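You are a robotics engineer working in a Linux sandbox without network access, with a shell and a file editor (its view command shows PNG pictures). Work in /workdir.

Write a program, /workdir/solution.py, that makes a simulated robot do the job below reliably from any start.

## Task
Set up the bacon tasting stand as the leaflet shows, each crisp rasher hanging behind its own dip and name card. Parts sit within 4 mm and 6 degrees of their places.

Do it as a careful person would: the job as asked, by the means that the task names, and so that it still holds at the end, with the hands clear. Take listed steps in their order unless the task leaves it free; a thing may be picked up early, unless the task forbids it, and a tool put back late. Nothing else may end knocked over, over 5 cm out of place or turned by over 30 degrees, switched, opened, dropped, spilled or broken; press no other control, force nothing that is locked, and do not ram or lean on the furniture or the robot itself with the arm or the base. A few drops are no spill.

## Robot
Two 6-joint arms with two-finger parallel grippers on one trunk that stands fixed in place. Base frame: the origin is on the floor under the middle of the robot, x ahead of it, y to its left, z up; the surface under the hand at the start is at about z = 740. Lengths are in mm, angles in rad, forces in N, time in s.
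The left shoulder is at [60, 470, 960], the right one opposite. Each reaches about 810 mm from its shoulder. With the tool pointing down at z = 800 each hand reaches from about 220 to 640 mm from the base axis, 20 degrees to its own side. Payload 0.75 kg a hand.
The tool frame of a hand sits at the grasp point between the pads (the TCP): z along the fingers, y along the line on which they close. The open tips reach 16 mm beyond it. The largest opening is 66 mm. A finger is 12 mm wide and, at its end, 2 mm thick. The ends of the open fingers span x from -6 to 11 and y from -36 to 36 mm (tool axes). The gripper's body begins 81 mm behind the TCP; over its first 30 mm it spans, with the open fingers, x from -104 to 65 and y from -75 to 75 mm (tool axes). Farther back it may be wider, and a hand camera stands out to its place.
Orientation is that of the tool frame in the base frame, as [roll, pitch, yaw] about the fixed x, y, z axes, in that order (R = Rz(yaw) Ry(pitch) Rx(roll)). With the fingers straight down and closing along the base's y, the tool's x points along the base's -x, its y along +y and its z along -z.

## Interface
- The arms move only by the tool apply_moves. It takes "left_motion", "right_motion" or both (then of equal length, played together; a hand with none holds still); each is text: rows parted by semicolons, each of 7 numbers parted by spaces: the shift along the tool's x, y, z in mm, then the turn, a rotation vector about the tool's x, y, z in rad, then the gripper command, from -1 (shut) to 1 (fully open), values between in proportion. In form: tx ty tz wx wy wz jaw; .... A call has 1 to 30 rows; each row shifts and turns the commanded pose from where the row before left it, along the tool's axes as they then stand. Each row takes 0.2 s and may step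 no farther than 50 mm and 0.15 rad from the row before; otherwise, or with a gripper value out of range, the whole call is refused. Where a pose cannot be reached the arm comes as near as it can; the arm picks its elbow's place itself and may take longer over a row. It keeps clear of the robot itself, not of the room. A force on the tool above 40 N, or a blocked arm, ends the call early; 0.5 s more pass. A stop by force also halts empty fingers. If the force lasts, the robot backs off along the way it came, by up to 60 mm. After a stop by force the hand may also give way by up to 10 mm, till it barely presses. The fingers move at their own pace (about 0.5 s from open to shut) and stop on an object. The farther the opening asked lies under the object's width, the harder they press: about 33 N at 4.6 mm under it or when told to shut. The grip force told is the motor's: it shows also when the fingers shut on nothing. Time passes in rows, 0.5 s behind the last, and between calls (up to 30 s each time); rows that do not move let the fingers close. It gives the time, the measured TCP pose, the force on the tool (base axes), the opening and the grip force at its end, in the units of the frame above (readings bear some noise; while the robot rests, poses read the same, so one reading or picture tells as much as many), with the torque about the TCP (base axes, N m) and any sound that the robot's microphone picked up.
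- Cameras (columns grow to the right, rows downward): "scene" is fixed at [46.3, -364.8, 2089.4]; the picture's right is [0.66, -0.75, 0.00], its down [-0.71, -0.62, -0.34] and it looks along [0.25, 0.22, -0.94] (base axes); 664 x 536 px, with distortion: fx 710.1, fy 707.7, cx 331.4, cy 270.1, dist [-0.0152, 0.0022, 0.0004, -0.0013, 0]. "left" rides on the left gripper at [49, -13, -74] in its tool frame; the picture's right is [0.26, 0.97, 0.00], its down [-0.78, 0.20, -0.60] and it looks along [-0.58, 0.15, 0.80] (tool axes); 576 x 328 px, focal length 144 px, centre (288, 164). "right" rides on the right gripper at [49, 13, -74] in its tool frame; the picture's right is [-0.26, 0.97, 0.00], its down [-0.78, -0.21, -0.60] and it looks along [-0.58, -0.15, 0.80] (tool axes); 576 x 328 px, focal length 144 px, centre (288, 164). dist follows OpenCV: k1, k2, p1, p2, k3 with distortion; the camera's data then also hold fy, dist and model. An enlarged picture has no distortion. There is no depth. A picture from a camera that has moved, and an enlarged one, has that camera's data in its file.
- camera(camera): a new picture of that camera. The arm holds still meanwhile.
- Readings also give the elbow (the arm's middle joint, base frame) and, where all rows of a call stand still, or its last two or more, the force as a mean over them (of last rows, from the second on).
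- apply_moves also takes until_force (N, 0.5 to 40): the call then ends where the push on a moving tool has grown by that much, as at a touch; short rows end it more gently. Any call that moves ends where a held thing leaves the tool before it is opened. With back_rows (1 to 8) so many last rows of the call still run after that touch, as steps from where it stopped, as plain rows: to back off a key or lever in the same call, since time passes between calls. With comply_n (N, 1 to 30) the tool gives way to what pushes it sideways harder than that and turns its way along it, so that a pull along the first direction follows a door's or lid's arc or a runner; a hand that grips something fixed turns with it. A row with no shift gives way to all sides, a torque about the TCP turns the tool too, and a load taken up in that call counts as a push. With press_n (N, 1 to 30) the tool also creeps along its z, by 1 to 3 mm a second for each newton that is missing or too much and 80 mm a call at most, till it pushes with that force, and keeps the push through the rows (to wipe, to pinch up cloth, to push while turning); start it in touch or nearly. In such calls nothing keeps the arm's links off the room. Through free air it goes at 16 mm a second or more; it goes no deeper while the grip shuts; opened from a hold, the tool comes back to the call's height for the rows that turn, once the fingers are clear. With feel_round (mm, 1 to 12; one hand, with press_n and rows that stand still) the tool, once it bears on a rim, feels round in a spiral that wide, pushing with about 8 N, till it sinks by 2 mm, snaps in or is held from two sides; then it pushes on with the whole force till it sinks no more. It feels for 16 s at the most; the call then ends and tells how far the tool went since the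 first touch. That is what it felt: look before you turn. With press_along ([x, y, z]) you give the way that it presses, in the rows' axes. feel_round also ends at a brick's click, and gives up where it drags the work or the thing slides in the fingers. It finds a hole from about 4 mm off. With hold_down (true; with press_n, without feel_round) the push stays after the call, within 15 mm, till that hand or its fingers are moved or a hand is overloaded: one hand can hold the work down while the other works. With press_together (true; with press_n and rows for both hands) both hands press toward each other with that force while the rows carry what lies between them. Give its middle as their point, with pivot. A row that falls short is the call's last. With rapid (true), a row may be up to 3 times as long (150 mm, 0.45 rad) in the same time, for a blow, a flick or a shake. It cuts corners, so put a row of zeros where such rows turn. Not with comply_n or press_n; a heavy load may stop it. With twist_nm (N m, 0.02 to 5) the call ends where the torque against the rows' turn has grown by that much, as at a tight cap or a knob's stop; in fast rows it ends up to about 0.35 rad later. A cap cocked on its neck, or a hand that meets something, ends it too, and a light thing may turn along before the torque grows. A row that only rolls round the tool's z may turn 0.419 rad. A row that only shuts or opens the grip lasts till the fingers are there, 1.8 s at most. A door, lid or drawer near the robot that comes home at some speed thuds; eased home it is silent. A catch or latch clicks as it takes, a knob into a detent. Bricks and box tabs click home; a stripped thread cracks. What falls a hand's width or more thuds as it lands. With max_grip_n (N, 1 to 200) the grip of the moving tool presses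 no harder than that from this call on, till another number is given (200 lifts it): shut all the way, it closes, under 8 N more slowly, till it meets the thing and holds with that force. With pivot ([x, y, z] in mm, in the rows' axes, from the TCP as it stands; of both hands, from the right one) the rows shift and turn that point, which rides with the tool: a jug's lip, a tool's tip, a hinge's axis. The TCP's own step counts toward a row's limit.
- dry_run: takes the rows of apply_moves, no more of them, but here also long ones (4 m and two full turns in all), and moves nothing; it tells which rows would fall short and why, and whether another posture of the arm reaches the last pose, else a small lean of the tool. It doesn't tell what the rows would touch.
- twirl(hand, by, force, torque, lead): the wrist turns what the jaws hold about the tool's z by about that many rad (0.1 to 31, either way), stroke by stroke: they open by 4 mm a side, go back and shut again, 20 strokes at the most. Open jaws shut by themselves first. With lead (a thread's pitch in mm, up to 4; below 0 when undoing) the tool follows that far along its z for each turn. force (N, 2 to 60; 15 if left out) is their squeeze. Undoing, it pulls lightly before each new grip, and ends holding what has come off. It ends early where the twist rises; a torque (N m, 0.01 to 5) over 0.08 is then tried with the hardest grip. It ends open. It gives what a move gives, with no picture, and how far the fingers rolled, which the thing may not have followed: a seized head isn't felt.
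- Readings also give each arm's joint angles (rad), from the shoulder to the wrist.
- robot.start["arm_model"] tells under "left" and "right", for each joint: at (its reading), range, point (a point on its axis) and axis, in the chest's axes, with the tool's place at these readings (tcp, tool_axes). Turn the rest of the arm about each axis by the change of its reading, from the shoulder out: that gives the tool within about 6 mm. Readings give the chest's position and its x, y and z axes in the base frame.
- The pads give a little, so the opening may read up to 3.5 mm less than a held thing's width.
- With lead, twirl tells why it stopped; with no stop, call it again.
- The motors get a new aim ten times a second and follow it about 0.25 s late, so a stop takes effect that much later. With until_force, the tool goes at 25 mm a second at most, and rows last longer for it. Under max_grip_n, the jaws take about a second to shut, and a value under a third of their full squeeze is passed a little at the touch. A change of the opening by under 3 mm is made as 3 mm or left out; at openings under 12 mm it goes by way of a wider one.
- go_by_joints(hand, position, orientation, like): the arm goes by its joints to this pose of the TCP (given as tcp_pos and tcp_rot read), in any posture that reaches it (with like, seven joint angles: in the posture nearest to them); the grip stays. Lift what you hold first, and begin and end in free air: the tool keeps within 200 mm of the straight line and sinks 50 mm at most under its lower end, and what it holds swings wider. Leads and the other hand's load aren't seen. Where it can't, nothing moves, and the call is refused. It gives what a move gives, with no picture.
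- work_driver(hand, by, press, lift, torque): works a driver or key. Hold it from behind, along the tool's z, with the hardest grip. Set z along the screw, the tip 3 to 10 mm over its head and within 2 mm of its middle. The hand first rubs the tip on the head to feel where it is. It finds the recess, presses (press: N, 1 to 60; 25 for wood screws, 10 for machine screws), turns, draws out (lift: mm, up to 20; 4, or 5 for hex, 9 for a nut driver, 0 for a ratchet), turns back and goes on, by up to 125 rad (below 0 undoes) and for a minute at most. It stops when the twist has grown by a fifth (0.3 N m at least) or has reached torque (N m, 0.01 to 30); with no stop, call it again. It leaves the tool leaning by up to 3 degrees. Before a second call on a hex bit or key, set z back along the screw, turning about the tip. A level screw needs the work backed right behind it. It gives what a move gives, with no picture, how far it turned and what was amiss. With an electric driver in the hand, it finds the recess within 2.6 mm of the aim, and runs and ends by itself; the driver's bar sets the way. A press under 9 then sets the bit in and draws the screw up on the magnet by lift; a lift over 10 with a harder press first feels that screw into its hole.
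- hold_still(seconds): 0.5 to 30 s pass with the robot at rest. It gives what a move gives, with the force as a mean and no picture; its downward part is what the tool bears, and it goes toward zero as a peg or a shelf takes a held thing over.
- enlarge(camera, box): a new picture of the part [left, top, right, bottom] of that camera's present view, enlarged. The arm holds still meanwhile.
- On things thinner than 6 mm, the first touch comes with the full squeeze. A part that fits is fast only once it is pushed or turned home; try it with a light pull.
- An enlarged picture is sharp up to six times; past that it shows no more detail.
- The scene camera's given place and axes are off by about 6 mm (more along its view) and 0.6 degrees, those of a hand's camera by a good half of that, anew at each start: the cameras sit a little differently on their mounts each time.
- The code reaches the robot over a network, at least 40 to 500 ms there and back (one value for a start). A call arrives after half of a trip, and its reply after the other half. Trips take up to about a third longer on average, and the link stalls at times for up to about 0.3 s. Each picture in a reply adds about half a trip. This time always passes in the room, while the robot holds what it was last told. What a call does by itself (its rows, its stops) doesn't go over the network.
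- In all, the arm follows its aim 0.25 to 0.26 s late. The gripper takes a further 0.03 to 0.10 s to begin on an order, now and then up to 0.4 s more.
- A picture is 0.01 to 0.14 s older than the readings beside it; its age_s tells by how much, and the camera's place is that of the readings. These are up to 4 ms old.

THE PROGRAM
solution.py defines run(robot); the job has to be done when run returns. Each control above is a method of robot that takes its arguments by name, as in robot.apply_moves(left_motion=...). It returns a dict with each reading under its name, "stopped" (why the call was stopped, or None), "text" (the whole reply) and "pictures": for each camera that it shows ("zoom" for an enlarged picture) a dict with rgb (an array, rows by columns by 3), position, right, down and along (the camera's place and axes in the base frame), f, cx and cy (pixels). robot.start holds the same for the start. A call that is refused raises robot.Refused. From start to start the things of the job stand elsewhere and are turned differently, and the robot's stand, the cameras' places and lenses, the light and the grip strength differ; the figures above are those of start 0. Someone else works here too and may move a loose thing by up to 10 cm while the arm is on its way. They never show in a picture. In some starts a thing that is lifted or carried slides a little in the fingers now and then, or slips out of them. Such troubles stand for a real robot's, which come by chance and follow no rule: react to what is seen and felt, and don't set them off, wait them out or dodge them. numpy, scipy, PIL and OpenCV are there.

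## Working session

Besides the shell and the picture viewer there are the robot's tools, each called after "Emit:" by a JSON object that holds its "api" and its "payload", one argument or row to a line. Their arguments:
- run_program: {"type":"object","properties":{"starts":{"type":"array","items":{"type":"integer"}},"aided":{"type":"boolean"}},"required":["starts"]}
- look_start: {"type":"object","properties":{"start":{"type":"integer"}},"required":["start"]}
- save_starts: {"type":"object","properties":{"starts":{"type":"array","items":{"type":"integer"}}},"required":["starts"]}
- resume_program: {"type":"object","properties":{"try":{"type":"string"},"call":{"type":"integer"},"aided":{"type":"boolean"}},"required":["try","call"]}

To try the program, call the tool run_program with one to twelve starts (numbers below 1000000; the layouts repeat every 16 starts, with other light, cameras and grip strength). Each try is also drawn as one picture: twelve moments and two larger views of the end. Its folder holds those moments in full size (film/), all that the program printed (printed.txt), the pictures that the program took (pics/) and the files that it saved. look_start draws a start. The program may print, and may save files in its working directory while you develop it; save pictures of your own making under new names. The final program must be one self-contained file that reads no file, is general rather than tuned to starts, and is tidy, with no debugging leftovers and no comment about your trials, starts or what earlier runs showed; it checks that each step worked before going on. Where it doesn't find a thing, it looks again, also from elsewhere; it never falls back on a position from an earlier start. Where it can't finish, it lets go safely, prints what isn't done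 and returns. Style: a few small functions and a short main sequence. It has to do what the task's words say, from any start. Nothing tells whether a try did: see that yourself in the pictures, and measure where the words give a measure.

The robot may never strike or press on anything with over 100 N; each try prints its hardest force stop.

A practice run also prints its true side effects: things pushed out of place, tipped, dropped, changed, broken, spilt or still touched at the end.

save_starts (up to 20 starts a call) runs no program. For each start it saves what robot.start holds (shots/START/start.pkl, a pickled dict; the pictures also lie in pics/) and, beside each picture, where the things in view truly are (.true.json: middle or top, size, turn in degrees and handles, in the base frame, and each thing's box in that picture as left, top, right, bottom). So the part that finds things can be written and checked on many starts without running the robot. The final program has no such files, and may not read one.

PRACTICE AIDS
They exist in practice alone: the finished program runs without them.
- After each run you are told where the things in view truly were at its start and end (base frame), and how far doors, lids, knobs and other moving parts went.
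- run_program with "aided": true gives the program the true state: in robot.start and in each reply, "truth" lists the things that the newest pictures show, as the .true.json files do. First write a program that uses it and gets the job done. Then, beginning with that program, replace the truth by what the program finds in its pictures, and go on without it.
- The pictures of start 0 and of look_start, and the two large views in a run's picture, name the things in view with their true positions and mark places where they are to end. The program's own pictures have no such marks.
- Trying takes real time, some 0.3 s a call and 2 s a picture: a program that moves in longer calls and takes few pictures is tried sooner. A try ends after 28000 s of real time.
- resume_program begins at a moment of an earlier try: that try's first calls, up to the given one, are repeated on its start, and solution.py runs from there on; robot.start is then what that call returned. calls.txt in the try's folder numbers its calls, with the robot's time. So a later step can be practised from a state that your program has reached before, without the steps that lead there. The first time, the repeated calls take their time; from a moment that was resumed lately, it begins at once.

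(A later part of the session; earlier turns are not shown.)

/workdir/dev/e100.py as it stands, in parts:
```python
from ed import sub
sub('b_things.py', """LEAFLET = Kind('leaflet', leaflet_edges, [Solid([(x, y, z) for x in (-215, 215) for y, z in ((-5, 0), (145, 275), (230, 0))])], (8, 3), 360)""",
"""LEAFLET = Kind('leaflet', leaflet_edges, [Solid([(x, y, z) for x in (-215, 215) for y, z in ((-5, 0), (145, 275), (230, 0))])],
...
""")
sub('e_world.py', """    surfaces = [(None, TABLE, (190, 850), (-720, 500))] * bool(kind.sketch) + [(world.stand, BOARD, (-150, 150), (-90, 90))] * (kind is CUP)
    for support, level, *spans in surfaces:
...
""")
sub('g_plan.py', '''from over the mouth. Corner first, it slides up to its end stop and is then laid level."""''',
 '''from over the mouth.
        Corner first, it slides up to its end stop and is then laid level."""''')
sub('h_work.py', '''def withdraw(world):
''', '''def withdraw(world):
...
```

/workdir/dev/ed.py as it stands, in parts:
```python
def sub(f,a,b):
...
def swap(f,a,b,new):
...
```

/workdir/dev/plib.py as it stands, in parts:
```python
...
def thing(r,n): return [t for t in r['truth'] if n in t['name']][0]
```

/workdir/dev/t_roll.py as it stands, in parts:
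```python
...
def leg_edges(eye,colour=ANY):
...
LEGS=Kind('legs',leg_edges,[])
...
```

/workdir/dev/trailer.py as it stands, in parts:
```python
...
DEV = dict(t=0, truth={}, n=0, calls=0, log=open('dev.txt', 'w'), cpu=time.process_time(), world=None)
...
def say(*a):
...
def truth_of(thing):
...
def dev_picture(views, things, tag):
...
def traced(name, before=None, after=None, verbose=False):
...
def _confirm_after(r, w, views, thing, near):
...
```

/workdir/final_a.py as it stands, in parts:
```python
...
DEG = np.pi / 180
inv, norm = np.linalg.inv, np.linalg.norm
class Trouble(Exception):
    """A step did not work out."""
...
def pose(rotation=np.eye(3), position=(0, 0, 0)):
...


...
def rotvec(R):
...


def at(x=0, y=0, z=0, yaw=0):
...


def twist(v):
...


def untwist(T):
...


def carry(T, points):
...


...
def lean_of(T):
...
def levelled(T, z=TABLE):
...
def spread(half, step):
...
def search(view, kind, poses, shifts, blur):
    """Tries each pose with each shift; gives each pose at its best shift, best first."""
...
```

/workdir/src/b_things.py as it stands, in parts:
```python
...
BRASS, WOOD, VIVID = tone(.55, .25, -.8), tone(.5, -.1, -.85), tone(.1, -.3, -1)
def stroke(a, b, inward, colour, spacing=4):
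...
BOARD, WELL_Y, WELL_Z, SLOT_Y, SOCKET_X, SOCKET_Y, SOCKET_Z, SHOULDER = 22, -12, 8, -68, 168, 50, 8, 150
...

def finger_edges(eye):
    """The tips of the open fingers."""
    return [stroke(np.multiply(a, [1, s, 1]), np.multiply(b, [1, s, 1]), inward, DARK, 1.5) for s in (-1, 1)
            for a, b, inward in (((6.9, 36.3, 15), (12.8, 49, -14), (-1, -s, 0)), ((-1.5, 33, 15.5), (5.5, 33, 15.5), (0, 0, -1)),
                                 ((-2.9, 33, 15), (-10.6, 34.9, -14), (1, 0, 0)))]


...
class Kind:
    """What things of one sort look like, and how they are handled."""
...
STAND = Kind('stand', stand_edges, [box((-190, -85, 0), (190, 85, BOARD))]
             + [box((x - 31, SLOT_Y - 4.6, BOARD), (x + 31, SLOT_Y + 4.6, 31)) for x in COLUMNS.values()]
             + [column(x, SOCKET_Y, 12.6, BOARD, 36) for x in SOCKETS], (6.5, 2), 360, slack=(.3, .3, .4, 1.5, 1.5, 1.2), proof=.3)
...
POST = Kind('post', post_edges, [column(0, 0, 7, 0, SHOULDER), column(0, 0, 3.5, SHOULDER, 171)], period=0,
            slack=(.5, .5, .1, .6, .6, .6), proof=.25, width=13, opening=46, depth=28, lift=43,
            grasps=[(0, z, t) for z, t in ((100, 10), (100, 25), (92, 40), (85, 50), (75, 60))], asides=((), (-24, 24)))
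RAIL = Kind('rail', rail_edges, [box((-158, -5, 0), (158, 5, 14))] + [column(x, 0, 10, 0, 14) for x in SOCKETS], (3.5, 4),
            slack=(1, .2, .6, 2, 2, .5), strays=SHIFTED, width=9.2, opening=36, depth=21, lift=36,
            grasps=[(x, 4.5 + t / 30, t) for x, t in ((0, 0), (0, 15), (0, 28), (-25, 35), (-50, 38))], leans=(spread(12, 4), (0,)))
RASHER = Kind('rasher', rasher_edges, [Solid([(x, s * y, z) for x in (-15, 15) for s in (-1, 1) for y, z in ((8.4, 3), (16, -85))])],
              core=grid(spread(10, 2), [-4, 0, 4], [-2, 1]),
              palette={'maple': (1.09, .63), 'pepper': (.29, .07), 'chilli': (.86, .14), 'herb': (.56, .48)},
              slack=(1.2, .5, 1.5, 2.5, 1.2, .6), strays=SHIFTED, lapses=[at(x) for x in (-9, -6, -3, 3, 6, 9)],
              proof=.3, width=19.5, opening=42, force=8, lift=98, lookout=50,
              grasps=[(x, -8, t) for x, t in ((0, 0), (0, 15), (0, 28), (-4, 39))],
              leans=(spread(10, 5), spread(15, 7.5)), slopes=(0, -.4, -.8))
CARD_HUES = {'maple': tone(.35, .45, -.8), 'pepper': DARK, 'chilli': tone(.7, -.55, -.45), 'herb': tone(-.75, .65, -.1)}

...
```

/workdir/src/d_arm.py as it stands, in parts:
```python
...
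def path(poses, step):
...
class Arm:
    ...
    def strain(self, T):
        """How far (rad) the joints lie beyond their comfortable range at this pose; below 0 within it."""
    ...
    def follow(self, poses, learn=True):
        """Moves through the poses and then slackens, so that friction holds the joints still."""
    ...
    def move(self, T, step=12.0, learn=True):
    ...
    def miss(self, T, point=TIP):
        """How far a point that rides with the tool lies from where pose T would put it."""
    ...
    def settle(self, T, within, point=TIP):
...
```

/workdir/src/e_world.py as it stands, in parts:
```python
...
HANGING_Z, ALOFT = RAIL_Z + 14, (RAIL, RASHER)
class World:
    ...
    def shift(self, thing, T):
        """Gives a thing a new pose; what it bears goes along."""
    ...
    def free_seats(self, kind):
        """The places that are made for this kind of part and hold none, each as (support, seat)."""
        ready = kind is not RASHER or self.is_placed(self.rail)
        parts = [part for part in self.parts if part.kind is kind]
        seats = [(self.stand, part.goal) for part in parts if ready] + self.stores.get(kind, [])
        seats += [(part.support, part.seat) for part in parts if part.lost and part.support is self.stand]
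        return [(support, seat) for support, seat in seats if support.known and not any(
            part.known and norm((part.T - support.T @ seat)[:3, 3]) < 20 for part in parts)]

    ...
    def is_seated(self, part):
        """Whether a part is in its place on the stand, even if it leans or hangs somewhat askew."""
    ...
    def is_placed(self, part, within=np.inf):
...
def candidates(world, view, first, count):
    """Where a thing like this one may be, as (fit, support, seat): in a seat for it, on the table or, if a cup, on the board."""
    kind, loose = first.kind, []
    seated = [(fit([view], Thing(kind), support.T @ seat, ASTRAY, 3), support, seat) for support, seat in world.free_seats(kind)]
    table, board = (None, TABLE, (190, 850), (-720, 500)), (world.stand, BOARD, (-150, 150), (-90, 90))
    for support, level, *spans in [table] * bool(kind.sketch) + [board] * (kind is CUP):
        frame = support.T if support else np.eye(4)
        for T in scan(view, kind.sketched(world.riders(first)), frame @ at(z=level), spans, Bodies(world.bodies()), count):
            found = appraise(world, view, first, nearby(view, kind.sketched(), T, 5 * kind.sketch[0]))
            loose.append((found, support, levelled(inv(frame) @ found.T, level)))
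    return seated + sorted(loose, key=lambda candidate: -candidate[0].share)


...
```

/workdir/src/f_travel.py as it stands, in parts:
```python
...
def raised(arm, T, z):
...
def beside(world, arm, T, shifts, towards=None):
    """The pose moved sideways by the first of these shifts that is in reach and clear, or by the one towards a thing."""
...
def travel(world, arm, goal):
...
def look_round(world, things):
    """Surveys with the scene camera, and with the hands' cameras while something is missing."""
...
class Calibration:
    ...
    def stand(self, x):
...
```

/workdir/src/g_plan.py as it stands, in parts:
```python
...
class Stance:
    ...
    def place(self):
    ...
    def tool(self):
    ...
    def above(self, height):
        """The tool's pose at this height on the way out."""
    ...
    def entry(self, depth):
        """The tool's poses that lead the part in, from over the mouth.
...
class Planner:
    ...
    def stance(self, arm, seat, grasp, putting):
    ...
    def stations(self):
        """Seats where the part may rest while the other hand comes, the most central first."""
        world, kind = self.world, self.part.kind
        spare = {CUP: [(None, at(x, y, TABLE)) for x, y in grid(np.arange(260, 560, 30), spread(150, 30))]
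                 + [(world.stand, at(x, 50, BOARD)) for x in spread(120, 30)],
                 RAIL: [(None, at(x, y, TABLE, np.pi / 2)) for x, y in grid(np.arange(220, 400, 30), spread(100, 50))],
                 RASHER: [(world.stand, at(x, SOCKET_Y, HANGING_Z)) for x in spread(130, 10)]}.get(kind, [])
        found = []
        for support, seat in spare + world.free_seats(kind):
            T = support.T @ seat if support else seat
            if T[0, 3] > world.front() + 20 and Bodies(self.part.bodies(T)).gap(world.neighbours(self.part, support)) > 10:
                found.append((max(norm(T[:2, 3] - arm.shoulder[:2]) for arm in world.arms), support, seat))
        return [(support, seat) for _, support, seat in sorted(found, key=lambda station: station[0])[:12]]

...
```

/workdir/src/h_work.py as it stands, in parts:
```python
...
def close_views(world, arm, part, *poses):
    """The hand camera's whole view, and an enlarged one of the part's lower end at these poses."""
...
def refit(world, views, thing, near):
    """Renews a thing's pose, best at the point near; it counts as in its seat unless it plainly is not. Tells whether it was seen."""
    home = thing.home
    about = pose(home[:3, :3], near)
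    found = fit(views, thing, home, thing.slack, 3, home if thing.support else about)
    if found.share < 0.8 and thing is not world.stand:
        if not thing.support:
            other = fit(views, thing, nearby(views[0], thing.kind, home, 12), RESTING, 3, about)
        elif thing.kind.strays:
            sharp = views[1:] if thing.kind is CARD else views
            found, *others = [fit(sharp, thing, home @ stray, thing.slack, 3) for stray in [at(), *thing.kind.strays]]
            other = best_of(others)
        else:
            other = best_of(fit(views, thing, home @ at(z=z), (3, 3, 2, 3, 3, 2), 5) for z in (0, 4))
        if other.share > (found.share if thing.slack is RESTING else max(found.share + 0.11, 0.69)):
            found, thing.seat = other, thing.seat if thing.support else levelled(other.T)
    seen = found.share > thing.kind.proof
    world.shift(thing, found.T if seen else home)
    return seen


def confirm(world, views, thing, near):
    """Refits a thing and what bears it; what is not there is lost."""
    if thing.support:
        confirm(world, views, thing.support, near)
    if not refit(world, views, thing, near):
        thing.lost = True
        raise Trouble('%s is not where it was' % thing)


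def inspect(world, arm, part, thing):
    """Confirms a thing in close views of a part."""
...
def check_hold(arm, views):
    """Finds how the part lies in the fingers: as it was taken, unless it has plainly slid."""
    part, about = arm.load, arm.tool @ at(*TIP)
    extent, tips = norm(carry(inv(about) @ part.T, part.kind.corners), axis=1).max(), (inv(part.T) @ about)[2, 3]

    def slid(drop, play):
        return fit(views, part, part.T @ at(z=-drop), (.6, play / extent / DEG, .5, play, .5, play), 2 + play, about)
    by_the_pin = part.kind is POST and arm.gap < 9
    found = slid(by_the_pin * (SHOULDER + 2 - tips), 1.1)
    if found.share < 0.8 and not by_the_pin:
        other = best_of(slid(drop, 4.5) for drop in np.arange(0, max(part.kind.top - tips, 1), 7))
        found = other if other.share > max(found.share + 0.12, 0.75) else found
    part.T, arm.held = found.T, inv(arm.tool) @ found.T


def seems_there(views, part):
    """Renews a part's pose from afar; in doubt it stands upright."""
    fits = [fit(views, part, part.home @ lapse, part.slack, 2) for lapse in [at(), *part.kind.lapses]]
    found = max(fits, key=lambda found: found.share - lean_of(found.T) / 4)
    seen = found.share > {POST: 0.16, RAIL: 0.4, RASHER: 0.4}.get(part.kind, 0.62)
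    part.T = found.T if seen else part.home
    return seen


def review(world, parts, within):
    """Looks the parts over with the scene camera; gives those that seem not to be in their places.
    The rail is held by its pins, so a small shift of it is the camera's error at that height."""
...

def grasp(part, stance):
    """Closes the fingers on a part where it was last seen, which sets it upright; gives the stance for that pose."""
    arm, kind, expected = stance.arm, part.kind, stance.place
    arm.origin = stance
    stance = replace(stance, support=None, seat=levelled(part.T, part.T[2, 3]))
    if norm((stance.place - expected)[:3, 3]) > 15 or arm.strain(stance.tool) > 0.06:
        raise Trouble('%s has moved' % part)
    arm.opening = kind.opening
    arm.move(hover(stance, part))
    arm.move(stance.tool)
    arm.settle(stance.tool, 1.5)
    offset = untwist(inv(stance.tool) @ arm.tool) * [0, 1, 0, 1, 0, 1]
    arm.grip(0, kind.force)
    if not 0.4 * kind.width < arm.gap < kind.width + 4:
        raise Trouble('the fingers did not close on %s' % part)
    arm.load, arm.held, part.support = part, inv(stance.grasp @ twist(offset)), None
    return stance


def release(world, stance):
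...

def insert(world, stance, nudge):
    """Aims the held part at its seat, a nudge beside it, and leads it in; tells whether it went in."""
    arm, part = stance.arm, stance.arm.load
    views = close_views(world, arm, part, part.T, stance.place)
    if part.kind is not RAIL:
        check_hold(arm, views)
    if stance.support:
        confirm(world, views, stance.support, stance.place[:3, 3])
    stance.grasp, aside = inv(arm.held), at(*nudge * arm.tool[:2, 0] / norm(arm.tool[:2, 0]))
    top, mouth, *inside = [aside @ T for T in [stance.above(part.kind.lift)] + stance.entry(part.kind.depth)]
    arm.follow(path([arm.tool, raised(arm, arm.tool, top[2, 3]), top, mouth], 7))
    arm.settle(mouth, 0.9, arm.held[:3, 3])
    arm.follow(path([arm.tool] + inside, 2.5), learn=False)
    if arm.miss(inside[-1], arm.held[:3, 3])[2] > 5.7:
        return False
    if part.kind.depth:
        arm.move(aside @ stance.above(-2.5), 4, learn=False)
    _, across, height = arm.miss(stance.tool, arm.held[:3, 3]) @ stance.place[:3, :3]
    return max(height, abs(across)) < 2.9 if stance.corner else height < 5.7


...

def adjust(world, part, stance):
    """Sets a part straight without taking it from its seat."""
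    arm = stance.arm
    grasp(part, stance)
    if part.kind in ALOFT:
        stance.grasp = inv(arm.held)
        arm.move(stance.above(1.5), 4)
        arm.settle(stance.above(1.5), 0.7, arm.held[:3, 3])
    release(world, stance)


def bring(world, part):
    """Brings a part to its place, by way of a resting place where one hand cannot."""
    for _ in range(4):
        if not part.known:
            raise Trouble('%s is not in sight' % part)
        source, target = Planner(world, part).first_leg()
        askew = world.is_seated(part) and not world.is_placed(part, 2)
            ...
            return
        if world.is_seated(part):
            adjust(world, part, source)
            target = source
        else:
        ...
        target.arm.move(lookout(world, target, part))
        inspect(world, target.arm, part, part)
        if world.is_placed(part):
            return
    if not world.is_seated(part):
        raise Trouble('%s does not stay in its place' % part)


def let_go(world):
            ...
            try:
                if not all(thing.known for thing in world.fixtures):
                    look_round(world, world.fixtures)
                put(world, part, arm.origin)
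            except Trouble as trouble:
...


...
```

```bash
cd /workdir && cat src/f_travel.py dev/trailer.py build.sh dev/ed.py dev/fin.sh dev/seg.sh
```

```text
# ---------------------------------------------------------------- getting about

CRUISE = TABLE + 240


def raised(arm, T, z):
    return arm.within_reach(at(0, 0, z - T[2, 3]) @ T) if z > T[2, 3] else T


def room(arm, T, obstacles):
    """The gap between the obstacles and the arm, with what it holds, at tool pose T."""
    return Bodies(arm.bodies(T, max(arm.opening, arm.gap)) + (arm.load.bodies(T @ arm.held) if arm.load else [])).gap(obstacles)


def beside(world, arm, T, shifts, towards=None):
    """The pose moved sideways by the first of these shifts that is in reach and clear, or by the one towards a thing."""
    poses = [arm.within_reach(T @ at(0, -arm.sign * shift)) for shift in shifts]
    poses.sort(key=lambda U: norm((U - towards.T)[:2, 3]) if towards else 0)
    return next((U for U in poses if arm.strain(U) < 0.05 and room(arm, U, world.obstacles(arm.load)) > 6), T)


def climb(arm, arc, obstacles, step):
    """The poses of an arc, lifted no more than it takes to pass the obstacles; an empty hand keeps above all parts."""
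    ends = [(T, room(arm, T, obstacles)) for T in (arc[0], arc[-1])]

    @functools.cache
    def tight(i, z):
        T = raised(arm, arc[i], z)
        margin = min(22, *(0.7 * gap + norm((T - end)[:3, 3]) / 3 for end, gap in ends))
        return arm.strain(T) > 0.12 or room(arm, T, obstacles) < margin
    places, heights = np.arange(len(arc)), np.array([max(T[2, 3], 0 if arm.load else CRUISE) for T in arc])
    while heights.max() < 1160:
        lifts = 12 * np.array(list(map(tight, places, heights)))
        if not lifts.any():
            return [raised(arm, T, z) for T, z in zip(arc, heights)]
        heights = np.max(heights + lifts - 2 * step * abs(places[:, None] - places), 1)
    return None


def route(world, arm, goal):
    """A safe way to a pose. A load is carried gently, over the table, and round tall things rather than over them."""
    step, bulges = (16, (0, 60, -60, 120, -120)) if arm.load else (28, [0])
    obstacles, start = world.obstacles(arm.load), arm.tool
    ways = [way for bulge in bulges if (way := climb(arm, arm.arc(start, goal, step, bulge), obstacles, step))]
    if not ways:
        raise Trouble('the %s arm has no free way' % arm.side)
    low, edge = min(start[2, 3], goal[2, 3]) - 30, world.front() + 10
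    way = min(ways, key=lambda way: sum((T[2, 3] - low + 100 * (T[0, 3] < edge)) ** 2 for T in way))
    return line(start, way[0], step) + path(way, 1.5 * step) + line(way[-1], goal, step)


def park(world, arm):
    if norm((arm.tool - arm.parked)[:3, 3]) > 60:
        arm.follow(route(world, arm, arm.parked))


def travel(world, arm, goal):
    for other in world.arms:
        if other is not arm:
            park(world, other)
    arm.follow(route(world, arm, goal))


def stand_back(world):
    for arm in world.arms:
        park(world, arm)


def clear_view(world):
    stand_back(world)
    return world.overview()


def look_round(world, things):
    """Surveys with the scene camera, and with the hands' cameras while something is missing."""
    survey(world, clear_view(world), things)
    for swing, arm in itertools.product((0.1, 0.5, 0.9), world.arms):
        if not all(thing.known for thing in things):
            travel(world, arm, arm.unpolar([-arm.sign * swing, 330, 70, 0, 0, -0.3]))
            survey(world, world.look(arm), [thing for thing in things if not thing.known])


# ---------------------------------------------------------------- calibration

LOOSE = (5, 5, 5, 30, 30, 30)
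STAND_HALVES = [grid((0, x), (-95, 95), (0, 36)) for x in (-200, 200)]


def viewpoints(world, arm, count=8):
    """Poses from which the hand's camera sees the stand well, as unlike one another as can be; the highest first."""
    swing, obstacles, good = arm.polar(world.stand.T)[0], world.obstacles(), []
    view, rim = View(arm.lens, arm.mount, fingers(np.eye(4), 66)), carry(world.stand.T, STAND_FACE[:, :3])
    for p in np.random.default_rng(0).uniform([swing - .5, 260, -100, -1.4, -.5, -.7], [swing + .5, 680, 40, 1.4, .5, .3], (1500, 6)):
        T = arm.unpolar(p)
        if arm.strain(T) < -0.1:
            distance = norm((T @ arm.mount - world.stand.T)[:3, 3])
            good.append((view.shows(carry(inv(T), rim)).mean() / distance ** 1.5, T, arm.angles_at(T)))
    good.sort(key=lambda found: -found[0])
    good = [found for found in good[:len(good) // 3] if Bodies(arm.bodies(found[1], 66)).gap(obstacles) > 40]
    picks = sorted(good, key=lambda found: -found[1][2, 3])[:1]
    while 0 < len(picks) < count:
        picks.append(max(good, key=lambda found: min(norm(found[2] - pick[2]) for pick in picks)))
    return [T for _, T, _ in picks]


def lock_on(view, stand):
    """The stand's pose in a view from a camera that may be aimed some degrees amiss."""
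    found = fit([view], stand, stand.T, LOOSE, 8)
    if found.share < 0.8:
        poses = [view.T @ pose(turn(aim)) @ inv(view.T) @ stand.T for aim in grid(*[spread(6, 3) * DEG] * 3)]
        likely = search(view, STAND, poses, grid(spread(32, 4), spread(32, 4), [0]), 3)[:6]
        found = best_of([found] + [fit([view], stand, T, LOOSE, 10) for T in likely])
    return found.T


def sighting(views, thing, T, predict):
    """The weighted misfit of predict(x), a thing's pose from the camera, to what the views show; none if they show little."""
    hand = thing is GRIPPER
    found = fit(views, thing, T, (1, 1, 1, 5, 5, 5) if hand else LOOSE, 1.5 if hand else 4)
    doubt = inv(found.certainty + 1e-6 * np.eye(6)) + np.diag(np.repeat([.5 * DEG, .2] if hand else [.1 * DEG, .4], 3)) ** 2
    back, weight = inv(found.T) @ views[0].T, inv(np.linalg.cholesky(doubt))
    return [lambda x: weight @ untwist(back @ predict(x))] * int(found.share > (0.8 if hand else 0.6))


class Calibration:
    """Fits the stand's pose and the errors of the cameras and arms to looks at the stand and the fingers."""
    DOUBT = np.r_[.02, 15, 15, [.01] * 3, 6, 6, 10, np.tile(np.repeat([.03, .03, .006, 4, .007, 2.5], 3), 2)]

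    def __init__(self, world, scene):
        self.world, self.scene, self.rough, self.x = world, scene, levelled(world.stand.T), 0 * self.DOUBT
        self.misfits = sighting([scene], world.stand, world.stand.T, lambda x: inv(scene.T @ twist(x[3:9])) @ self.stand(x))

    def stand(self, x):
        return self.rough @ at(x[1], x[2], 0, x[0])

    def build(self, arm, x):
        """An arm's joint zeros, camera mount and footing."""
        zeros, mount, footing = x[9:].reshape(2, 3, 6)[self.world.arms.index(arm)]
        return zeros, arm.given_mount @ twist(mount), at(*arm.shoulder) @ twist(footing)

    def see_fingers(self, arm):
        view = self.world.look(arm, carry(arm.tool, grid((-20, 20), (-55, 55), (-20, 20))))
        T = search(view, GRIPPER.kind, [arm.tool], grid(*[spread(12, 1.3)] * 3), 1)[0]
        return self.take_in(sighting([view], GRIPPER, T, lambda x: inv(self.build(arm, x)[1])))

    def see_stand(self, arm):
        T = lock_on(self.world.look(arm), self.world.stand)
        views, q = [self.world.look(arm, carry(T, half)) for half in STAND_HALVES], arm.q

        def predict(x):
            zeros, mount, footing = self.build(arm, x)
            return inv(footing @ forward(q + zeros) @ mount) @ self.stand(x)
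        return self.take_in(sighting(views, self.world.stand, T, predict))

    def take_in(self, misfits, loss='soft_l1', rounds=4):
        self.misfits += misfits
        self.x = least_squares(lambda x: np.concatenate([x / self.DOUBT] + [misfit(x) for misfit in self.misfits]), self.x,
                               x_scale=self.DOUBT, loss=loss, f_scale=2, max_nfev=rounds).x
        self.world.rest(self.world.stand, None, self.stand(self.x))
        self.world.scene_pose = self.scene.T @ twist(self.x[3:9])
        for arm in self.world.arms:
            arm.zeros, arm.mount, arm.footing = self.build(arm, self.x)
        return len(misfits)


def calibrate(world):
    if not world.stand.known:
        raise Trouble('the stand is not in sight')
    calibration = Calibration(world, clear_view(world))
    for arm in world.arms:
        fingers_seen, stands_seen = calibration.see_fingers(arm), 0
        for T in viewpoints(world, arm):
            travel(world, arm, T)
            fingers_seen += fingers_seen < 2 and calibration.see_fingers(arm)
            stands_seen += calibration.see_stand(arm)
        if stands_seen < 4:
            raise Trouble('the %s camera does not find the stand' % arm.side)
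    calibration.take_in([], 'cauchy', 20)
    for thing in world.things[1:]:
        if not thing.support:
            thing.seat = levelled(world.scene_pose @ inv(calibration.scene.T) @ thing.T)
            world.shift(thing, thing.seat)


# ======== development trailer
import pickle, time, builtins, traceback, os
np.set_printoptions(precision=1, suppress=True, linewidth=200)
DEV = dict(t=0, truth={}, n=0, calls=0, log=open('dev.txt', 'w'), cpu=time.process_time(), world=None)
TRUE_NAMES = {CUP: dict(maple='mustard cup', pepper='barbecue sauce cup', chilli='ketchup cup', herb='herb dip cup'),
              CARD: {f: f + ' name card' for f in COLUMNS}, RASHER: {f: 'crisp %s rasher' % f for f in COLUMNS},
              STAND: {'': 'walnut tasting stand'}, RAIL: {'': 'bacon rail'}}
def say(*a):
    builtins.print('%6.1f #%d' % (DEV['t'], DEV['calls']), *a, file=DEV['log'], flush=True)
def print(*a):
    say('PRINT', *a); builtins.print('%.0f' % DEV['t'], *a)
def truth_of(thing):
    c = [t for t in DEV['truth'].get('all', []) if t['name'] == TRUE_NAMES.get(thing.kind, {}).get(thing.label) or (thing.kind is POST and 'post' in t['name'])]
    if not c: return ''
    mid = carry(thing.T, (thing.kind.corners[1:].min(0) + thing.kind.corners[1:].max(0)) / 2)
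    t = min(c, key=lambda t: norm(mid - t['centre']))
    return 'est-true %s yaw %.1f tilt %s' % (mid - t['centre'], (yaw_of(thing.T) / DEG - t['yaw'] + 90) % 180 - 90 if thing.kind.period else 0, t.get('tilt'))
class Spy:
    def __init__(s, robot): s.r = robot; s.start = robot.start; s.Refused = robot.Refused
    def __getattr__(s, name):
        def call(**k):
            r = getattr(s.r, name)(**k); DEV['calls'] += 1
            DEV['t'] = r.get('time_s', DEV['t'])
            if r.get('truth'): DEV['truth']['all'] = r['truth']
            odd = [l for l in r['text'].split('\n') if l.split(':')[0].split('_')[0] not in ('time', 'left', 'right', 'chest position', 'chest axes')] if name == 'apply_moves' else []
            odd = [l[:200] for l in odd if any(w in l.lower() for w in ('sound', 'short', 'stop', 'thud', 'click', 'crack', 'slip', 'left the'))]
            odd = [l for l in odd if not l.startswith('stops so far')]
            if odd or r.get('stopped'): say('REPLY', r.get('stopped'), odd)
            return r
        return call
def dev_picture(views, things, tag):
    ims = []
    for v in views:
        im = (255 * (np.clip(v.rgb, 0, 255) / 255) ** .65).astype(np.uint8); k = 1.5 if im.shape[1] < 700 else 1
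        im = cv2.resize(im, None, fx=k, fy=k, interpolation=cv2.INTER_CUBIC)
        for thing in things:
            E = v.edges(thing, thing.T)
            if len(E):
                u, _ = v.normals(E, thing.T); m, n, f = v.match(E, thing.T, 2)
                for a, b, c in zip(u, m, f): cv2.circle(im, tuple((((a + .5) * k - .5) * 16).astype(int)), 16, (0, 255, 0) if c and norm(a - b) < 1.2 else (255, 0, 255), -1, cv2.LINE_AA, 4)
        ims.append(im)
    DEV['n'] += 1; name = 'v%03d_%s' % (DEV['n'], tag.replace('the ', '').replace(' ', '_'))
    cv2.imwrite(name + '.jpg', np.hstack(ims)[:, :, ::-1], [1, 85])
    w = DEV['world']
    pickle.dump(dict(views=[dict(rgb=cv2.imencode('.png', v.raw)[1], f=v.f, cx=v.centre[0] + .5, cy=v.centre[1] + .5, T=v.T, hands=getattr(v, 'handpose', None)) for v in views],
                     things=[(t.kind.name, t.label, t.T, t.known, w.things.index(t.support) if t.support else None) for t in w.things], truth=DEV['truth'].get('all')), open(name + '.pkl', 'wb'))
    return name
_init = View.__init__
def _view_init(s, picture, *a, **k): _init(s, picture, *a, **k); s.raw = picture['rgb']
View.__init__ = _view_init
_look = World.look
def _wlook(s, arm, *a):
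    v = _look(s, arm, *a); v.handpose = (arm.tool, arm.gap); DEV['views'] = (DEV.get('views', []) + [v])[-2:]; return v
World.look = _wlook
_fit = fit
def fit(views, thing, T, doubt, reach, about=None):
    r = _fit(views, thing, T, doubt, reach, about); share, U = r.share, r.T
    if DEV.get('verbose') and DEV.get('lastfit') != (thing, tuple(doubt), DEV['calls']):
        DEV['lastfit'] = (thing, tuple(doubt), DEV['calls'])
        ref = T if about is None else about; d = inv(ref) @ U @ inv(T) @ ref
        say('     fit %s %.2f' % (thing, share), d[:3, 3], rotvec(d[:3, :3]) / DEG)
    return r
def traced(name, before=None, after=None, verbose=False):
    f = globals()[name]
    def g(*a, **k):
        if before: before(*a)
        old = DEV.get('verbose'); DEV['verbose'] = verbose or old; r = None
        try:
            r = f(*a, **k); return r
        finally:
            DEV['verbose'] = old
            if after:
                try: after(r, *a)
                except Exception: say(traceback.format_exc())
    globals()[name] = g
def off(w, part):
    d = inv(w.stand.T @ part.goal) @ part.T; return 'off %s lean %.1f' % (d[:3, 3], lean_of(d) / DEG)
def desc(s): return '%s corner %.0f tilt %.0f lean %.0f slope %.1f cost %.1f at %s on %s' % (s.arm.side, s.corner, np.arccos(-s.grasp[2, 2]) / DEG, lean_of(s.posture) / DEG, norm(s.way[:2]) / s.way[2], s.cost, s.place[:3, 3], s.support)
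traced('inspect', None, lambda r, w, arm, p, t: say('  inspect', p, dev_picture(DEV['views'], [p] + [p.support] * bool(p.support), 'inspect ' + str(p)), truth_of(p), off(w, p)), True)
def _hold_before(arm, views): DEV['held'] = arm.load
traced('check_hold', _hold_before, lambda r, arm, views: say('  hold gap %.1f' % arm.gap, truth_of(DEV['held'])), True)
def _confirm_after(r, w, views, thing, near):
    load = [a.load for a in w.arms if a.load]
    if load and thing.kind is not load[0].kind: say('  aim', truth_of(thing), dev_picture(views, load + [thing], 'aim ' + str(load[0])))
traced('confirm', None, _confirm_after, True)
traced('insert', None, lambda r, w, s, nudge: say('  insert', r, nudge, s.arm.load and (s.arm.miss(s.tool, s.arm.held[:3, 3]), 'gap', s.arm.gap)))
def true_off(w, part):
    all = DEV['truth'].get('all', []); st = [t for t in all if 'stand' in t['name']]
    c = [t for t in all if t['name'] == TRUE_NAMES.get(part.kind, {}).get(part.label) or (part.kind is POST and 'post' in t['name'])]
    if not c or not st: return ''
    mid = (part.kind.corners[1:].min(0) + part.kind.corners[1:].max(0)) / 2; t = min(c, key=lambda t: norm(carry(part.T, mid) - t['centre']))
    R = w.stand.T[:3, :3]; posts = [np.array(t['centre']) for t in all if 'post' in t['name']]
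    if len(posts) == 2 and abs(norm(posts[0] - posts[1]) - 336) < 4:
        d = posts[0] - posts[1]; d = d * np.sign(d @ R[:, 0]); R = rz(np.arctan2(d[1], d[0]))
    return 'true %s/%s' % (R.T @ (np.array(t['centre']) - st[0]['centre']) + [0, 0, 18] - carry(part.goal, mid), t['tilt'])
_zoom = World.zoom
def _wzoom(s, points):
    v = _zoom(s, points); DEV['views'] = (DEV.get('views', []) + [v])[-2:]; return v
World.zoom = _wzoom
def _review_after(r, w, parts, within):
    say('REVIEW', dev_picture(DEV['views'], parts + [w.stand], 'review'), 'amiss', [str(p) for p in r or []], 'stand', untwist(inv(w.stand.home) @ w.stand.T)[3:],
        *['\n      %s %s %s' % (p, off(w, p), true_off(w, p)) for p in parts if p.kind in ALOFT or p.kind is parts[-1].kind or p in (r or [])])
traced('review', None, _review_after, True)
traced('adjust', lambda w, p, s: (say('ADJUST', p, off(w, p)), builtins.print('%.0f adjust' % DEV['t'], p)))
traced('take', lambda p, s: say('TAKE', p, desc(s), 'cpu %.0f' % time.process_time()))
traced('put', lambda w, p, s: say('PUT', p, desc(s)))
traced('survey', None, lambda r, w, v, things: say('SURVEY', dev_picture([v], [t for t in things if t.known], 'survey'), 'lost', [str(t) for t in things if not t.known], *['\n      %s %s' % (t, truth_of(t)) for t in things if t.known and t.kind in (STAND, RAIL, CUP)]))
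traced('calibrate', None, lambda r, w: say('CALIBRATED', *[(a.zeros / DEG, rotvec((inv(a.given_mount) @ a.mount)[:3, :3]) / DEG, (inv(a.given_mount) @ a.mount)[:3, 3], untwist(inv(at(*a.shoulder)) @ a.footing) / np.repeat([DEG, 1], 3)) for a in w.arms], truth_of(w.stand)))
_sighting = sighting
DEV['sight'] = []
def sighting(views, thing, T, predict):
    f = _fit(views, thing, T, *(((1, 1, 1, 5, 5, 5), 1.5) if thing is GRIPPER else (LOOSE, 4))); old = thing.T; thing.T = f.T; d = inv(old) @ f.T
    say('  cal %s %.2f' % (thing, f.share), d[:3, 3], rotvec(d[:3, :3]) / DEG, 'cam', views[0].T[:3, 3], 'f', [round(v.f) for v in views], dev_picture(views, [thing], 'cal') if DEV.get('calpics') else ''); thing.T = old
    DEV['sight'].append((thing.kind.name, f.share, inv(views[0].T) @ f.T, f.certainty, [(a.q, a.given_mount) for a in DEV['world'].arms], views[0].T))
    return _sighting(views, thing, T, predict)
DEV['servo'] = []
_follow = Arm.follow
def _afollow(s, poses, learn=True):
    rec = dict(side=s.side, t=DEV['t'], start=s.q.copy(), want=s.angles_at(poses[-1]), play=s.play, load=str(s.load), learn=learn, n=len(poses), before=s.command)
    _follow(s, poses, learn); rec.update(q=s.q.copy(), cmd=s.command); DEV['servo'].append(rec)
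Arm.follow = _afollow
_move = Arm.move
def _amove(s, T, *a, **k):
    try: _move(s, T, *a, **k)
    finally: say('       move z %.0f miss' % T[2, 3], s.miss(T, s.held[:3, 3] if s.load else TIP), rotvec(s.tool[:3, :3] @ T[:3, :3].T) / DEG, 'strain %.2f' % s.strain(T))
Arm.move = _amove
_winit = World.__init__
def _world_init(s, robot): _winit(s, robot); DEV['world'] = s
World.__init__ = _world_init
_run = run
def run(robot):
    try: _run(Spy(robot))
    except Exception as e: print(repr(e) if 'enough' in repr(e) else traceback.format_exc()[-700:])
    pickle.dump(dict(servo=DEV['servo'], sight=DEV['sight'], truth=DEV['truth'].get('all')), open('log.pkl', 'wb'))
    say('END cpu %.0f' % time.process_time())
#!/bin/bash
cd /workdir; cat src/[a-z]_*.py > solution.py
[ "$1" = dev ] && cat dev/trailer.py >> solution.py
[ -n "$2" ] && cat "$2" >> solution.py
python -m py_compile solution.py && wc -l solution.py
def sub(f,a,b):
    f='/workdir/src/'+f if '/' not in f else f
    s=open(f).read(); assert s.count(a)==1,(f,a,s.count(a)); open(f,'w').write(s.replace(a,b))
def swap(f,a,b,new):
    f='/workdir/src/'+f
    s=open(f).read(); i=s.index(a); j=s.index(b,i) if b else len(s); open(f,'w').write(s[:i]+new+s[j:])
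#!/bin/bash
# fin.sh run...: the last review, and all odd events
for r in "$@"; do echo "== $r"; f=/workdir/runs/$r/dev.txt
grep -E "PRINT|ADJUST|insert False|END|amiss \['" $f | sed 's/the //g; s/  */ /g' | cut -c1-150
tac $f | awk '/^      the .* off /{a[n++]=$0;next} /REVIEW/{for(i=n-1;i>=0;i--)print a[i];exit} {n=0}' | sed 's/the //g; s/  */ /g; s/\[ /[/g'
done
#!/bin/bash
# seg.sh run from to [pattern to drop]
awk -v a=$2 -v b=$3 '$1+0>=a && $1+0<=b' /workdir/runs/$1/dev.txt | grep -Ev "${4:-zzzz}" | sed 's/the //g; s/est-true/e-t/; s/  */ /g; s/\[ /[/g' | cut -c1-190
```

```bash
cd /workdir/dev && cat t_roll2.py | head -60; grep -h -B12 "hold gap" ../runs/03*/dev.txt | grep -A0 "hold gap" | awk '{print $5}' | sort -n | uniq -c | awk '{printf "%s:%s ", $2,$1}'
```

```text
import t_roll
from t_roll import *
D=list(data())
H={'any':lambda f:ANY,'vivid':lambda f:VIVID,'card':lambda f:CARD_HUES[f],
   'own':lambda f:{'maple':tone(.2,-.2,-1),'pepper':tone(-.8,-1,-1),'chilli':tone(.1,-.8,-.7),'herb':tone(-.5,-.3,-.9)}[f],'mid':lambda f:tone(-.25,-.6,-1)}
res={}
for ne in (2,1):
  t_roll.NE=ne
  for blur in (.7,1,1.5):
    for h,fn in H.items():
        R=[]
        for run,n,views,part,things,truth in D:
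            C.clear();k=Kind('legs',lambda eye:leg_edges(eye,fn(part.label)),[])
            m=np.array([x[:2] for x in merits(views[1],part.T,blur,k)]);b=m[m[:,0].argmax()];far_=m[abs(m[:,1]-b[1])>3.5]
            R.append((b[1],b[0],b[0]-far_[:,0].max()))
        res[ne,blur,h]=np.array(R)
ref=np.median([r[:,0] for r in res.values()],0)
for k,r in res.items():
    e=r[:,0]-ref;print(k,'bias %.1f sd %.1f bad %d'%(np.median(e),e.std(),(abs(e)>2.4).sum()),'merit',np.percentile(r[:,1],[0,10,50]).round(),'margin',np.percentile(r[:,2],[0,10,50]).round(),[(D[i][0][-2:],D[i][3].label[:2],e[i].round(1)) for i in np.nonzero(abs(e)>2.4)[0]][:5])
pickle.dump(ref,open('../tmp/rollref.pkl','wb'))
:426 0.6:9 0.7:13 0.8:34 0.9:34 1.0:23 1.1:14 12.6:2 12.7:5 12.8:8 12.9:29 13.0:17 18.5:1 18.7:1 18.8:1 18.9:2 19.0:1 19.1:2 19.2:6 19.3:2 19.4:4 19.5:5 19.6:14 19.7:8 19.8:12 19.9:7 20.0:13 20.1:1 20.2:2 20.3:1 20.4:1 44.4:1 44.5:9 44.6:30 44.7:23 44.8:55 44.9:27 45.0:7 45.1:3 
```

```bash
cd /workdir/dev && cat t_roll.py | head -50; cat > e40.py <<'EOF'
from ed import *
sub('b_things.py','''def finger_edges(eye):''','''def leg_edges(eye):
    """The outlines of a rasher's legs at its near end."""
    end, faces = np.sign(eye[0]), [(s, np.sign(s * (6.7 - eye[2] * .088) - eye[1])) for s in (-1, 1)]
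    return [stroke((15 * end, s * 8.9 + 1.5 * face, -25), (15 * end, s * 13.6 + 1.5 * face, -78), (0, -face, 0), VIVID, 1)
            for s, face in faces]


def finger_edges(eye):''')
sub('b_things.py','''CARD_HUES = ''','''LEGS = Kind('legs', leg_edges, [])
CARD_HUES = ''')
swap('e_world.py','''        ready = kind is not RASHER or''','''        return [(support, seat) for support, seat in seats if support.known''','''        parts = [part for part in self.parts if part.kind is kind]
        on_rail = [at(x, SOCKET_Y, HANGING_Z) for x in spread(130, 10) if self.is_placed(self.rail)]
        on_stand = on_rail if kind is RASHER else [part.goal for part in parts]
        seats = [(self.stand, seat) for seat in on_stand] + self.stores.get(kind, [])
''')
sub('e_world.py','''    return seated + sorted(loose, key=lambda candidate: -candidate[0].share)''','''    return [candidate for group in (seated, loose) for candidate in sorted(group, key=lambda candidate: -candidate[0].share)]''')
sub('g_plan.py','''spread(100, 50))],
                 RASHER: [(world.stand, at(x, SOCKET_Y, HANGING_Z)) for x in spread(130, 10)]}.get(kind, [])''','''spread(100, 50))]}.get(kind, [])''')
sub('h_work.py','''    """Renews a thing's pose, best at the point near; it counts as in its seat unless it plainly is not. Tells whether it was seen."""''',
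'''    """Renews a thing's pose, best at the point near, and gives the share of its edges that agree.
    It counts as in its seat unless it plainly is not."""''')
sub('h_work.py','''    seen = found.share > thing.kind.proof
    world.shift(thing, found.T if seen else home)
    return seen
''','''    world.shift(thing, found.T if found.share > thing.kind.proof else home)
    return found.share
''')
sub('h_work.py','''    if not refit(world, views, thing, near):''','''    if refit(world, views, thing, near) <= thing.kind.proof:''')
sub('h_work.py','''    part.T, arm.held = found.T, inv(arm.tool) @ found.T
''','''    part.T = found.T
    if part.kind is RASHER:
        rolls = [found.T @ at(z=-6) @ twist([roll * DEG, 0, 0, 0, 0, 0]) @ at(z=6) for roll in spread(9, 0.75)]
        part.T = search(views[1], LEGS, rolls, np.zeros((1, 3)), 1)[0]
    arm.held = inv(arm.tool) @ part.T
''')
swap('h_work.py','def grasp(part, stance):','    arm.opening = kind.opening','''def stance_on(part, stance):
    """The stance for where the part was last seen, were it upright."""
    return replace(stance, support=None, seat=levelled(part.T, part.T[2, 3]))


def has_moved(part, stance):
    """Whether the part lies so far from where it was thought to be that the stance no longer serves."""
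    actual = stance_on(part, stance)
    return norm((actual.place - stance.place)[:3, 3]) > 15 or stance.arm.strain(actual.tool) > 0.1


def grasp(part, stance):
    """Closes the fingers on a part where it was last seen, which sets it upright; gives the stance for that pose."""
    arm, kind = stance.arm, part.kind
    arm.origin, stance = stance, stance_on(part, stance)
''')
sub('h_work.py','if not 0.4 * kind.width < arm.gap','if not max(0.4 * kind.width, kind.width - 7) < arm.gap')
swap('h_work.py','def insert(world, stance, nudge):','def adjust(','''def aim(world, stance):
    """Brings the held part near its seat and finds how both lie; a support that shows badly is sought anew from afar."""
    arm, part, support = stance.arm, stance.arm.load, stance.support
    for least in (0.5, 0.3):
        stance.grasp = inv(arm.held)
        travel(world, arm, beside(world, arm, stance.above(part.kind.lift), part.kind.asides[1], part.kind is POST and support))
        views = close_views(world, arm, part, part.T, stance.place)
        if part.kind is not RAIL:
            check_hold(arm, views)
        if not support or refit(world, views, support, stance.place[:3, 3]) > least:
            return
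        look_round(world, [support])
        if not support.known:
            break
    raise Trouble('the seat for %s is not in sight' % part)


def insert(stance, nudge, leeway):
    """Leads the held part into its seat, a nudge beside where that was seen; tells whether it went in.
    The leeway is how high one that is led in by a corner may seem to stay."""
    arm, kind = stance.arm, stance.arm.load.kind
    stance.grasp, aside = inv(arm.held), at(*nudge * arm.tool[:2, 0] / norm(arm.tool[:2, 0]))
    top, mouth, *inside = [aside @ T for T in [stance.above(kind.lift)] + stance.entry(kind.depth)]
    arm.follow(path([arm.tool, raised(arm, arm.tool, top[2, 3]), top], 7))
    arm.settle(top, 2, carry(arm.held, (0, 0, kind.corners[:, 2].min())))
    arm.move(mouth, 7)
    arm.settle(mouth, 0.9, arm.held[:3, 3])
    arm.follow(path([arm.tool] + inside, 2.5), learn=False)
    if arm.miss(inside[-1], arm.held[:3, 3])[2] > 5.7:
        return False
    if kind.depth:
        arm.move(aside @ stance.above(-2.5), 4, learn=False)
    _, across, height = arm.miss(stance.tool, arm.held[:3, 3]) @ stance.place[:3, :3]
    return abs(across) < 2.9 and height < leeway if stance.corner else height < 5.7


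def put(world, part, stance):
    for attempt, nudge in enumerate((0, 1.5, -1.5, 0, 3, -3)):
        aim(world, stance)
        if insert(stance, nudge, 2.9 + 0.4 * attempt):
            return release(world, stance)
        stance.arm.move(stance.above(part.kind.lift), 6)
    raise Trouble('%s does not go into its seat' % part)


''')
sub('h_work.py','''    for _ in range(4):
        if not part.known:''','''    for _ in range(5):
        if not part.known:''')
sub('h_work.py','''            return
        if world.is_seated(part):
            adjust''','''            return
        if has_moved(part, source):
            continue
        if world.is_seated(part):
            adjust''')
sub('h_work.py','''        inspect(world, target.arm, part, part)
        if world.is_placed(part):''','''        inspect(world, target.arm, part, part)
        if abs(carry(world.stand.T, STAND.corners) - carry(world.stand.home, STAND.corners))[:, :2].max() > 3:
            look_round(world, [world.stand])
        if world.is_placed(part):''')
sub('h_work.py','''                if not all(thing.known for thing in world.fixtures):
                    look_round(world, world.fixtures)
''','')
T='/workdir/dev/trailer.py'
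sub(T,'''def _confirm_after(r, w, views, thing, near):
    load = [a.load for a in w.arms if a.load]
    if load and thing.kind is not load[0].kind: say('  aim', truth_of(thing), dev_picture(views, load + [thing], 'aim ' + str(load[0])))
traced('confirm', None, _confirm_after, True)
traced('insert', None, lambda r, w, s, nudge: say(''','''def _aim_after(r, w, s):
    load = s.arm.load
    if load: say('  aim', s.support and truth_of(s.support), dev_picture(DEV['views'], [load] + [s.support] * bool(s.support), 'aim ' + str(load)))
traced('aim', None, _aim_after, True)
traced('look_round', lambda w, things: say('LOOK ROUND', [str(t) for t in things][:2], untwist(inv(w.stand.home) @ w.stand.T) / np.repeat([DEG, 1], 3)))
traced('insert', None, lambda r, s, nudge, leeway: say(''')
sub(T,'''say('  hold gap %.1f' % arm.gap, truth_of(DEV['held']))''','''say('  hold gap %.1f' % arm.gap, truth_of(DEV['held']), 'turn', rotvec((inv(DEV['held0']) @ arm.held)[:3, :3]) / DEG, 'lean %.1f' % (lean_of(DEV['held'].T) / DEG))''')
sub(T,'''DEV['held'] = arm.load
''','''DEV['held'], DEV['held0'] = arm.load, arm.held
''')
EOF
PYTHONPATH=. python e40.py && cd .. && ./build.sh dev && awk 'length>140' src/*.py
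```

```text
from lib import *
import re,os,sys
def rectify(v,T,s=2.5):
    end=np.sign(carry(inv(T),v.T[:3,3])[0])
    Y,Z=np.meshgrid(np.arange(-26,26,1/s),np.arange(8,-100,-1/s))
    P=np.stack([0*Y+15*end,Y*end,Z],-1).reshape(-1,3)
    im=gam(np.clip(sample(v.rgb,v.pixels(carry(T,P)).reshape(*Y.shape,2),cv2.INTER_CUBIC),0,255),.6)
    for z in range(-2,-84,-9):
        for s_ in (-1,1):cv2.circle(im,(int((s_*np.interp(-z,(2,83),(6.9,14))+26)*s),int((8-z)*s)),1,(0,255,0),-1)
    return im
def leg_edges(eye,colour=ANY):
    end,found=np.sign(eye[0]),[]
    for s in (-1,1):
        side=np.sign(eye[1]-s*(6.7-eye[2]*.088))
        for x,face in ((15*end,-side),(-15*end,side))[:NE]:
            found.append(stroke((x,s*8.9+1.5*face,-25),(x,s*13.6+1.5*face,-78),(0,-face,0),colour,1))
    return found
NE=2
LEGS=Kind('legs',leg_edges,[])
def merits(view,T,blur,kind=LEGS):
    out=[]
    rolls=spread(9,.75)
    for r in rolls:
        U=T@at(z=-6)@twist([r*DEG,0,0,0,0,0])@at(z=6)
        edges=kind.seen_from(view.T[:3,3],U);edges=edges[np.linspace(0,len(edges)-1,64).astype(int)];points=carry(U,edges[:,:3])
        sigma=1.5**round(np.log(np.clip(blur/np.median(view.pixel_size(points)),1,25))/np.log(1.5))
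        key=(id(view),sigma)
        if key not in C:
            shade=cv2.GaussianBlur(np.log(view.rgb+15),(0,0),sigma);C[key]=[cv2.Sobel(shade,-1,i,1-i,scale=sigma*.31) for i in (1,0)]
        across,pixels=view.normals(edges,U)[1].astype(np.float32),view.pixels(points[None])
        steps=sum(sample(C[key][i],pixels,border=cv2.BORDER_CONSTANT)*across[:,i:i+1] for i in (0,1))
        out.append((np.tanh(strength(steps,edges[:,9:].astype(np.float32))/.1).sum(),r,U))
    return out
C={}
def data():
    for f in sorted(glob.glob('/workdir/runs/03*/v*_aim_*_rasher.pkl')):
        run=f.split('/')[-2];n=int(os.path.basename(f)[1:4]);fl=os.path.basename(f).split('_')[2]
        views,things,truth=saved(run,n)
        yield run,n,views,next(t for t in things if t.kind is RASHER and t.label==fl),things,truth
if __name__=='__main__':
    NE=int(sys.argv[1]);blur=float(sys.argv[2]);ims=[]
    for run,n,views,part,things,truth in data():
        C.clear();m=merits(views[1],part.T,blur);best=max(m,key=lambda x:x[0])
        im=rectify(views[1],best[2]);cv2.putText(im,'%s %.1f'%(run[-2:],best[1]),(2,12),0,.4,(255,255,0),1);ims.append(im)
    print(len(ims));sheet(ims[-84:],14)
1685 solution.py
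```

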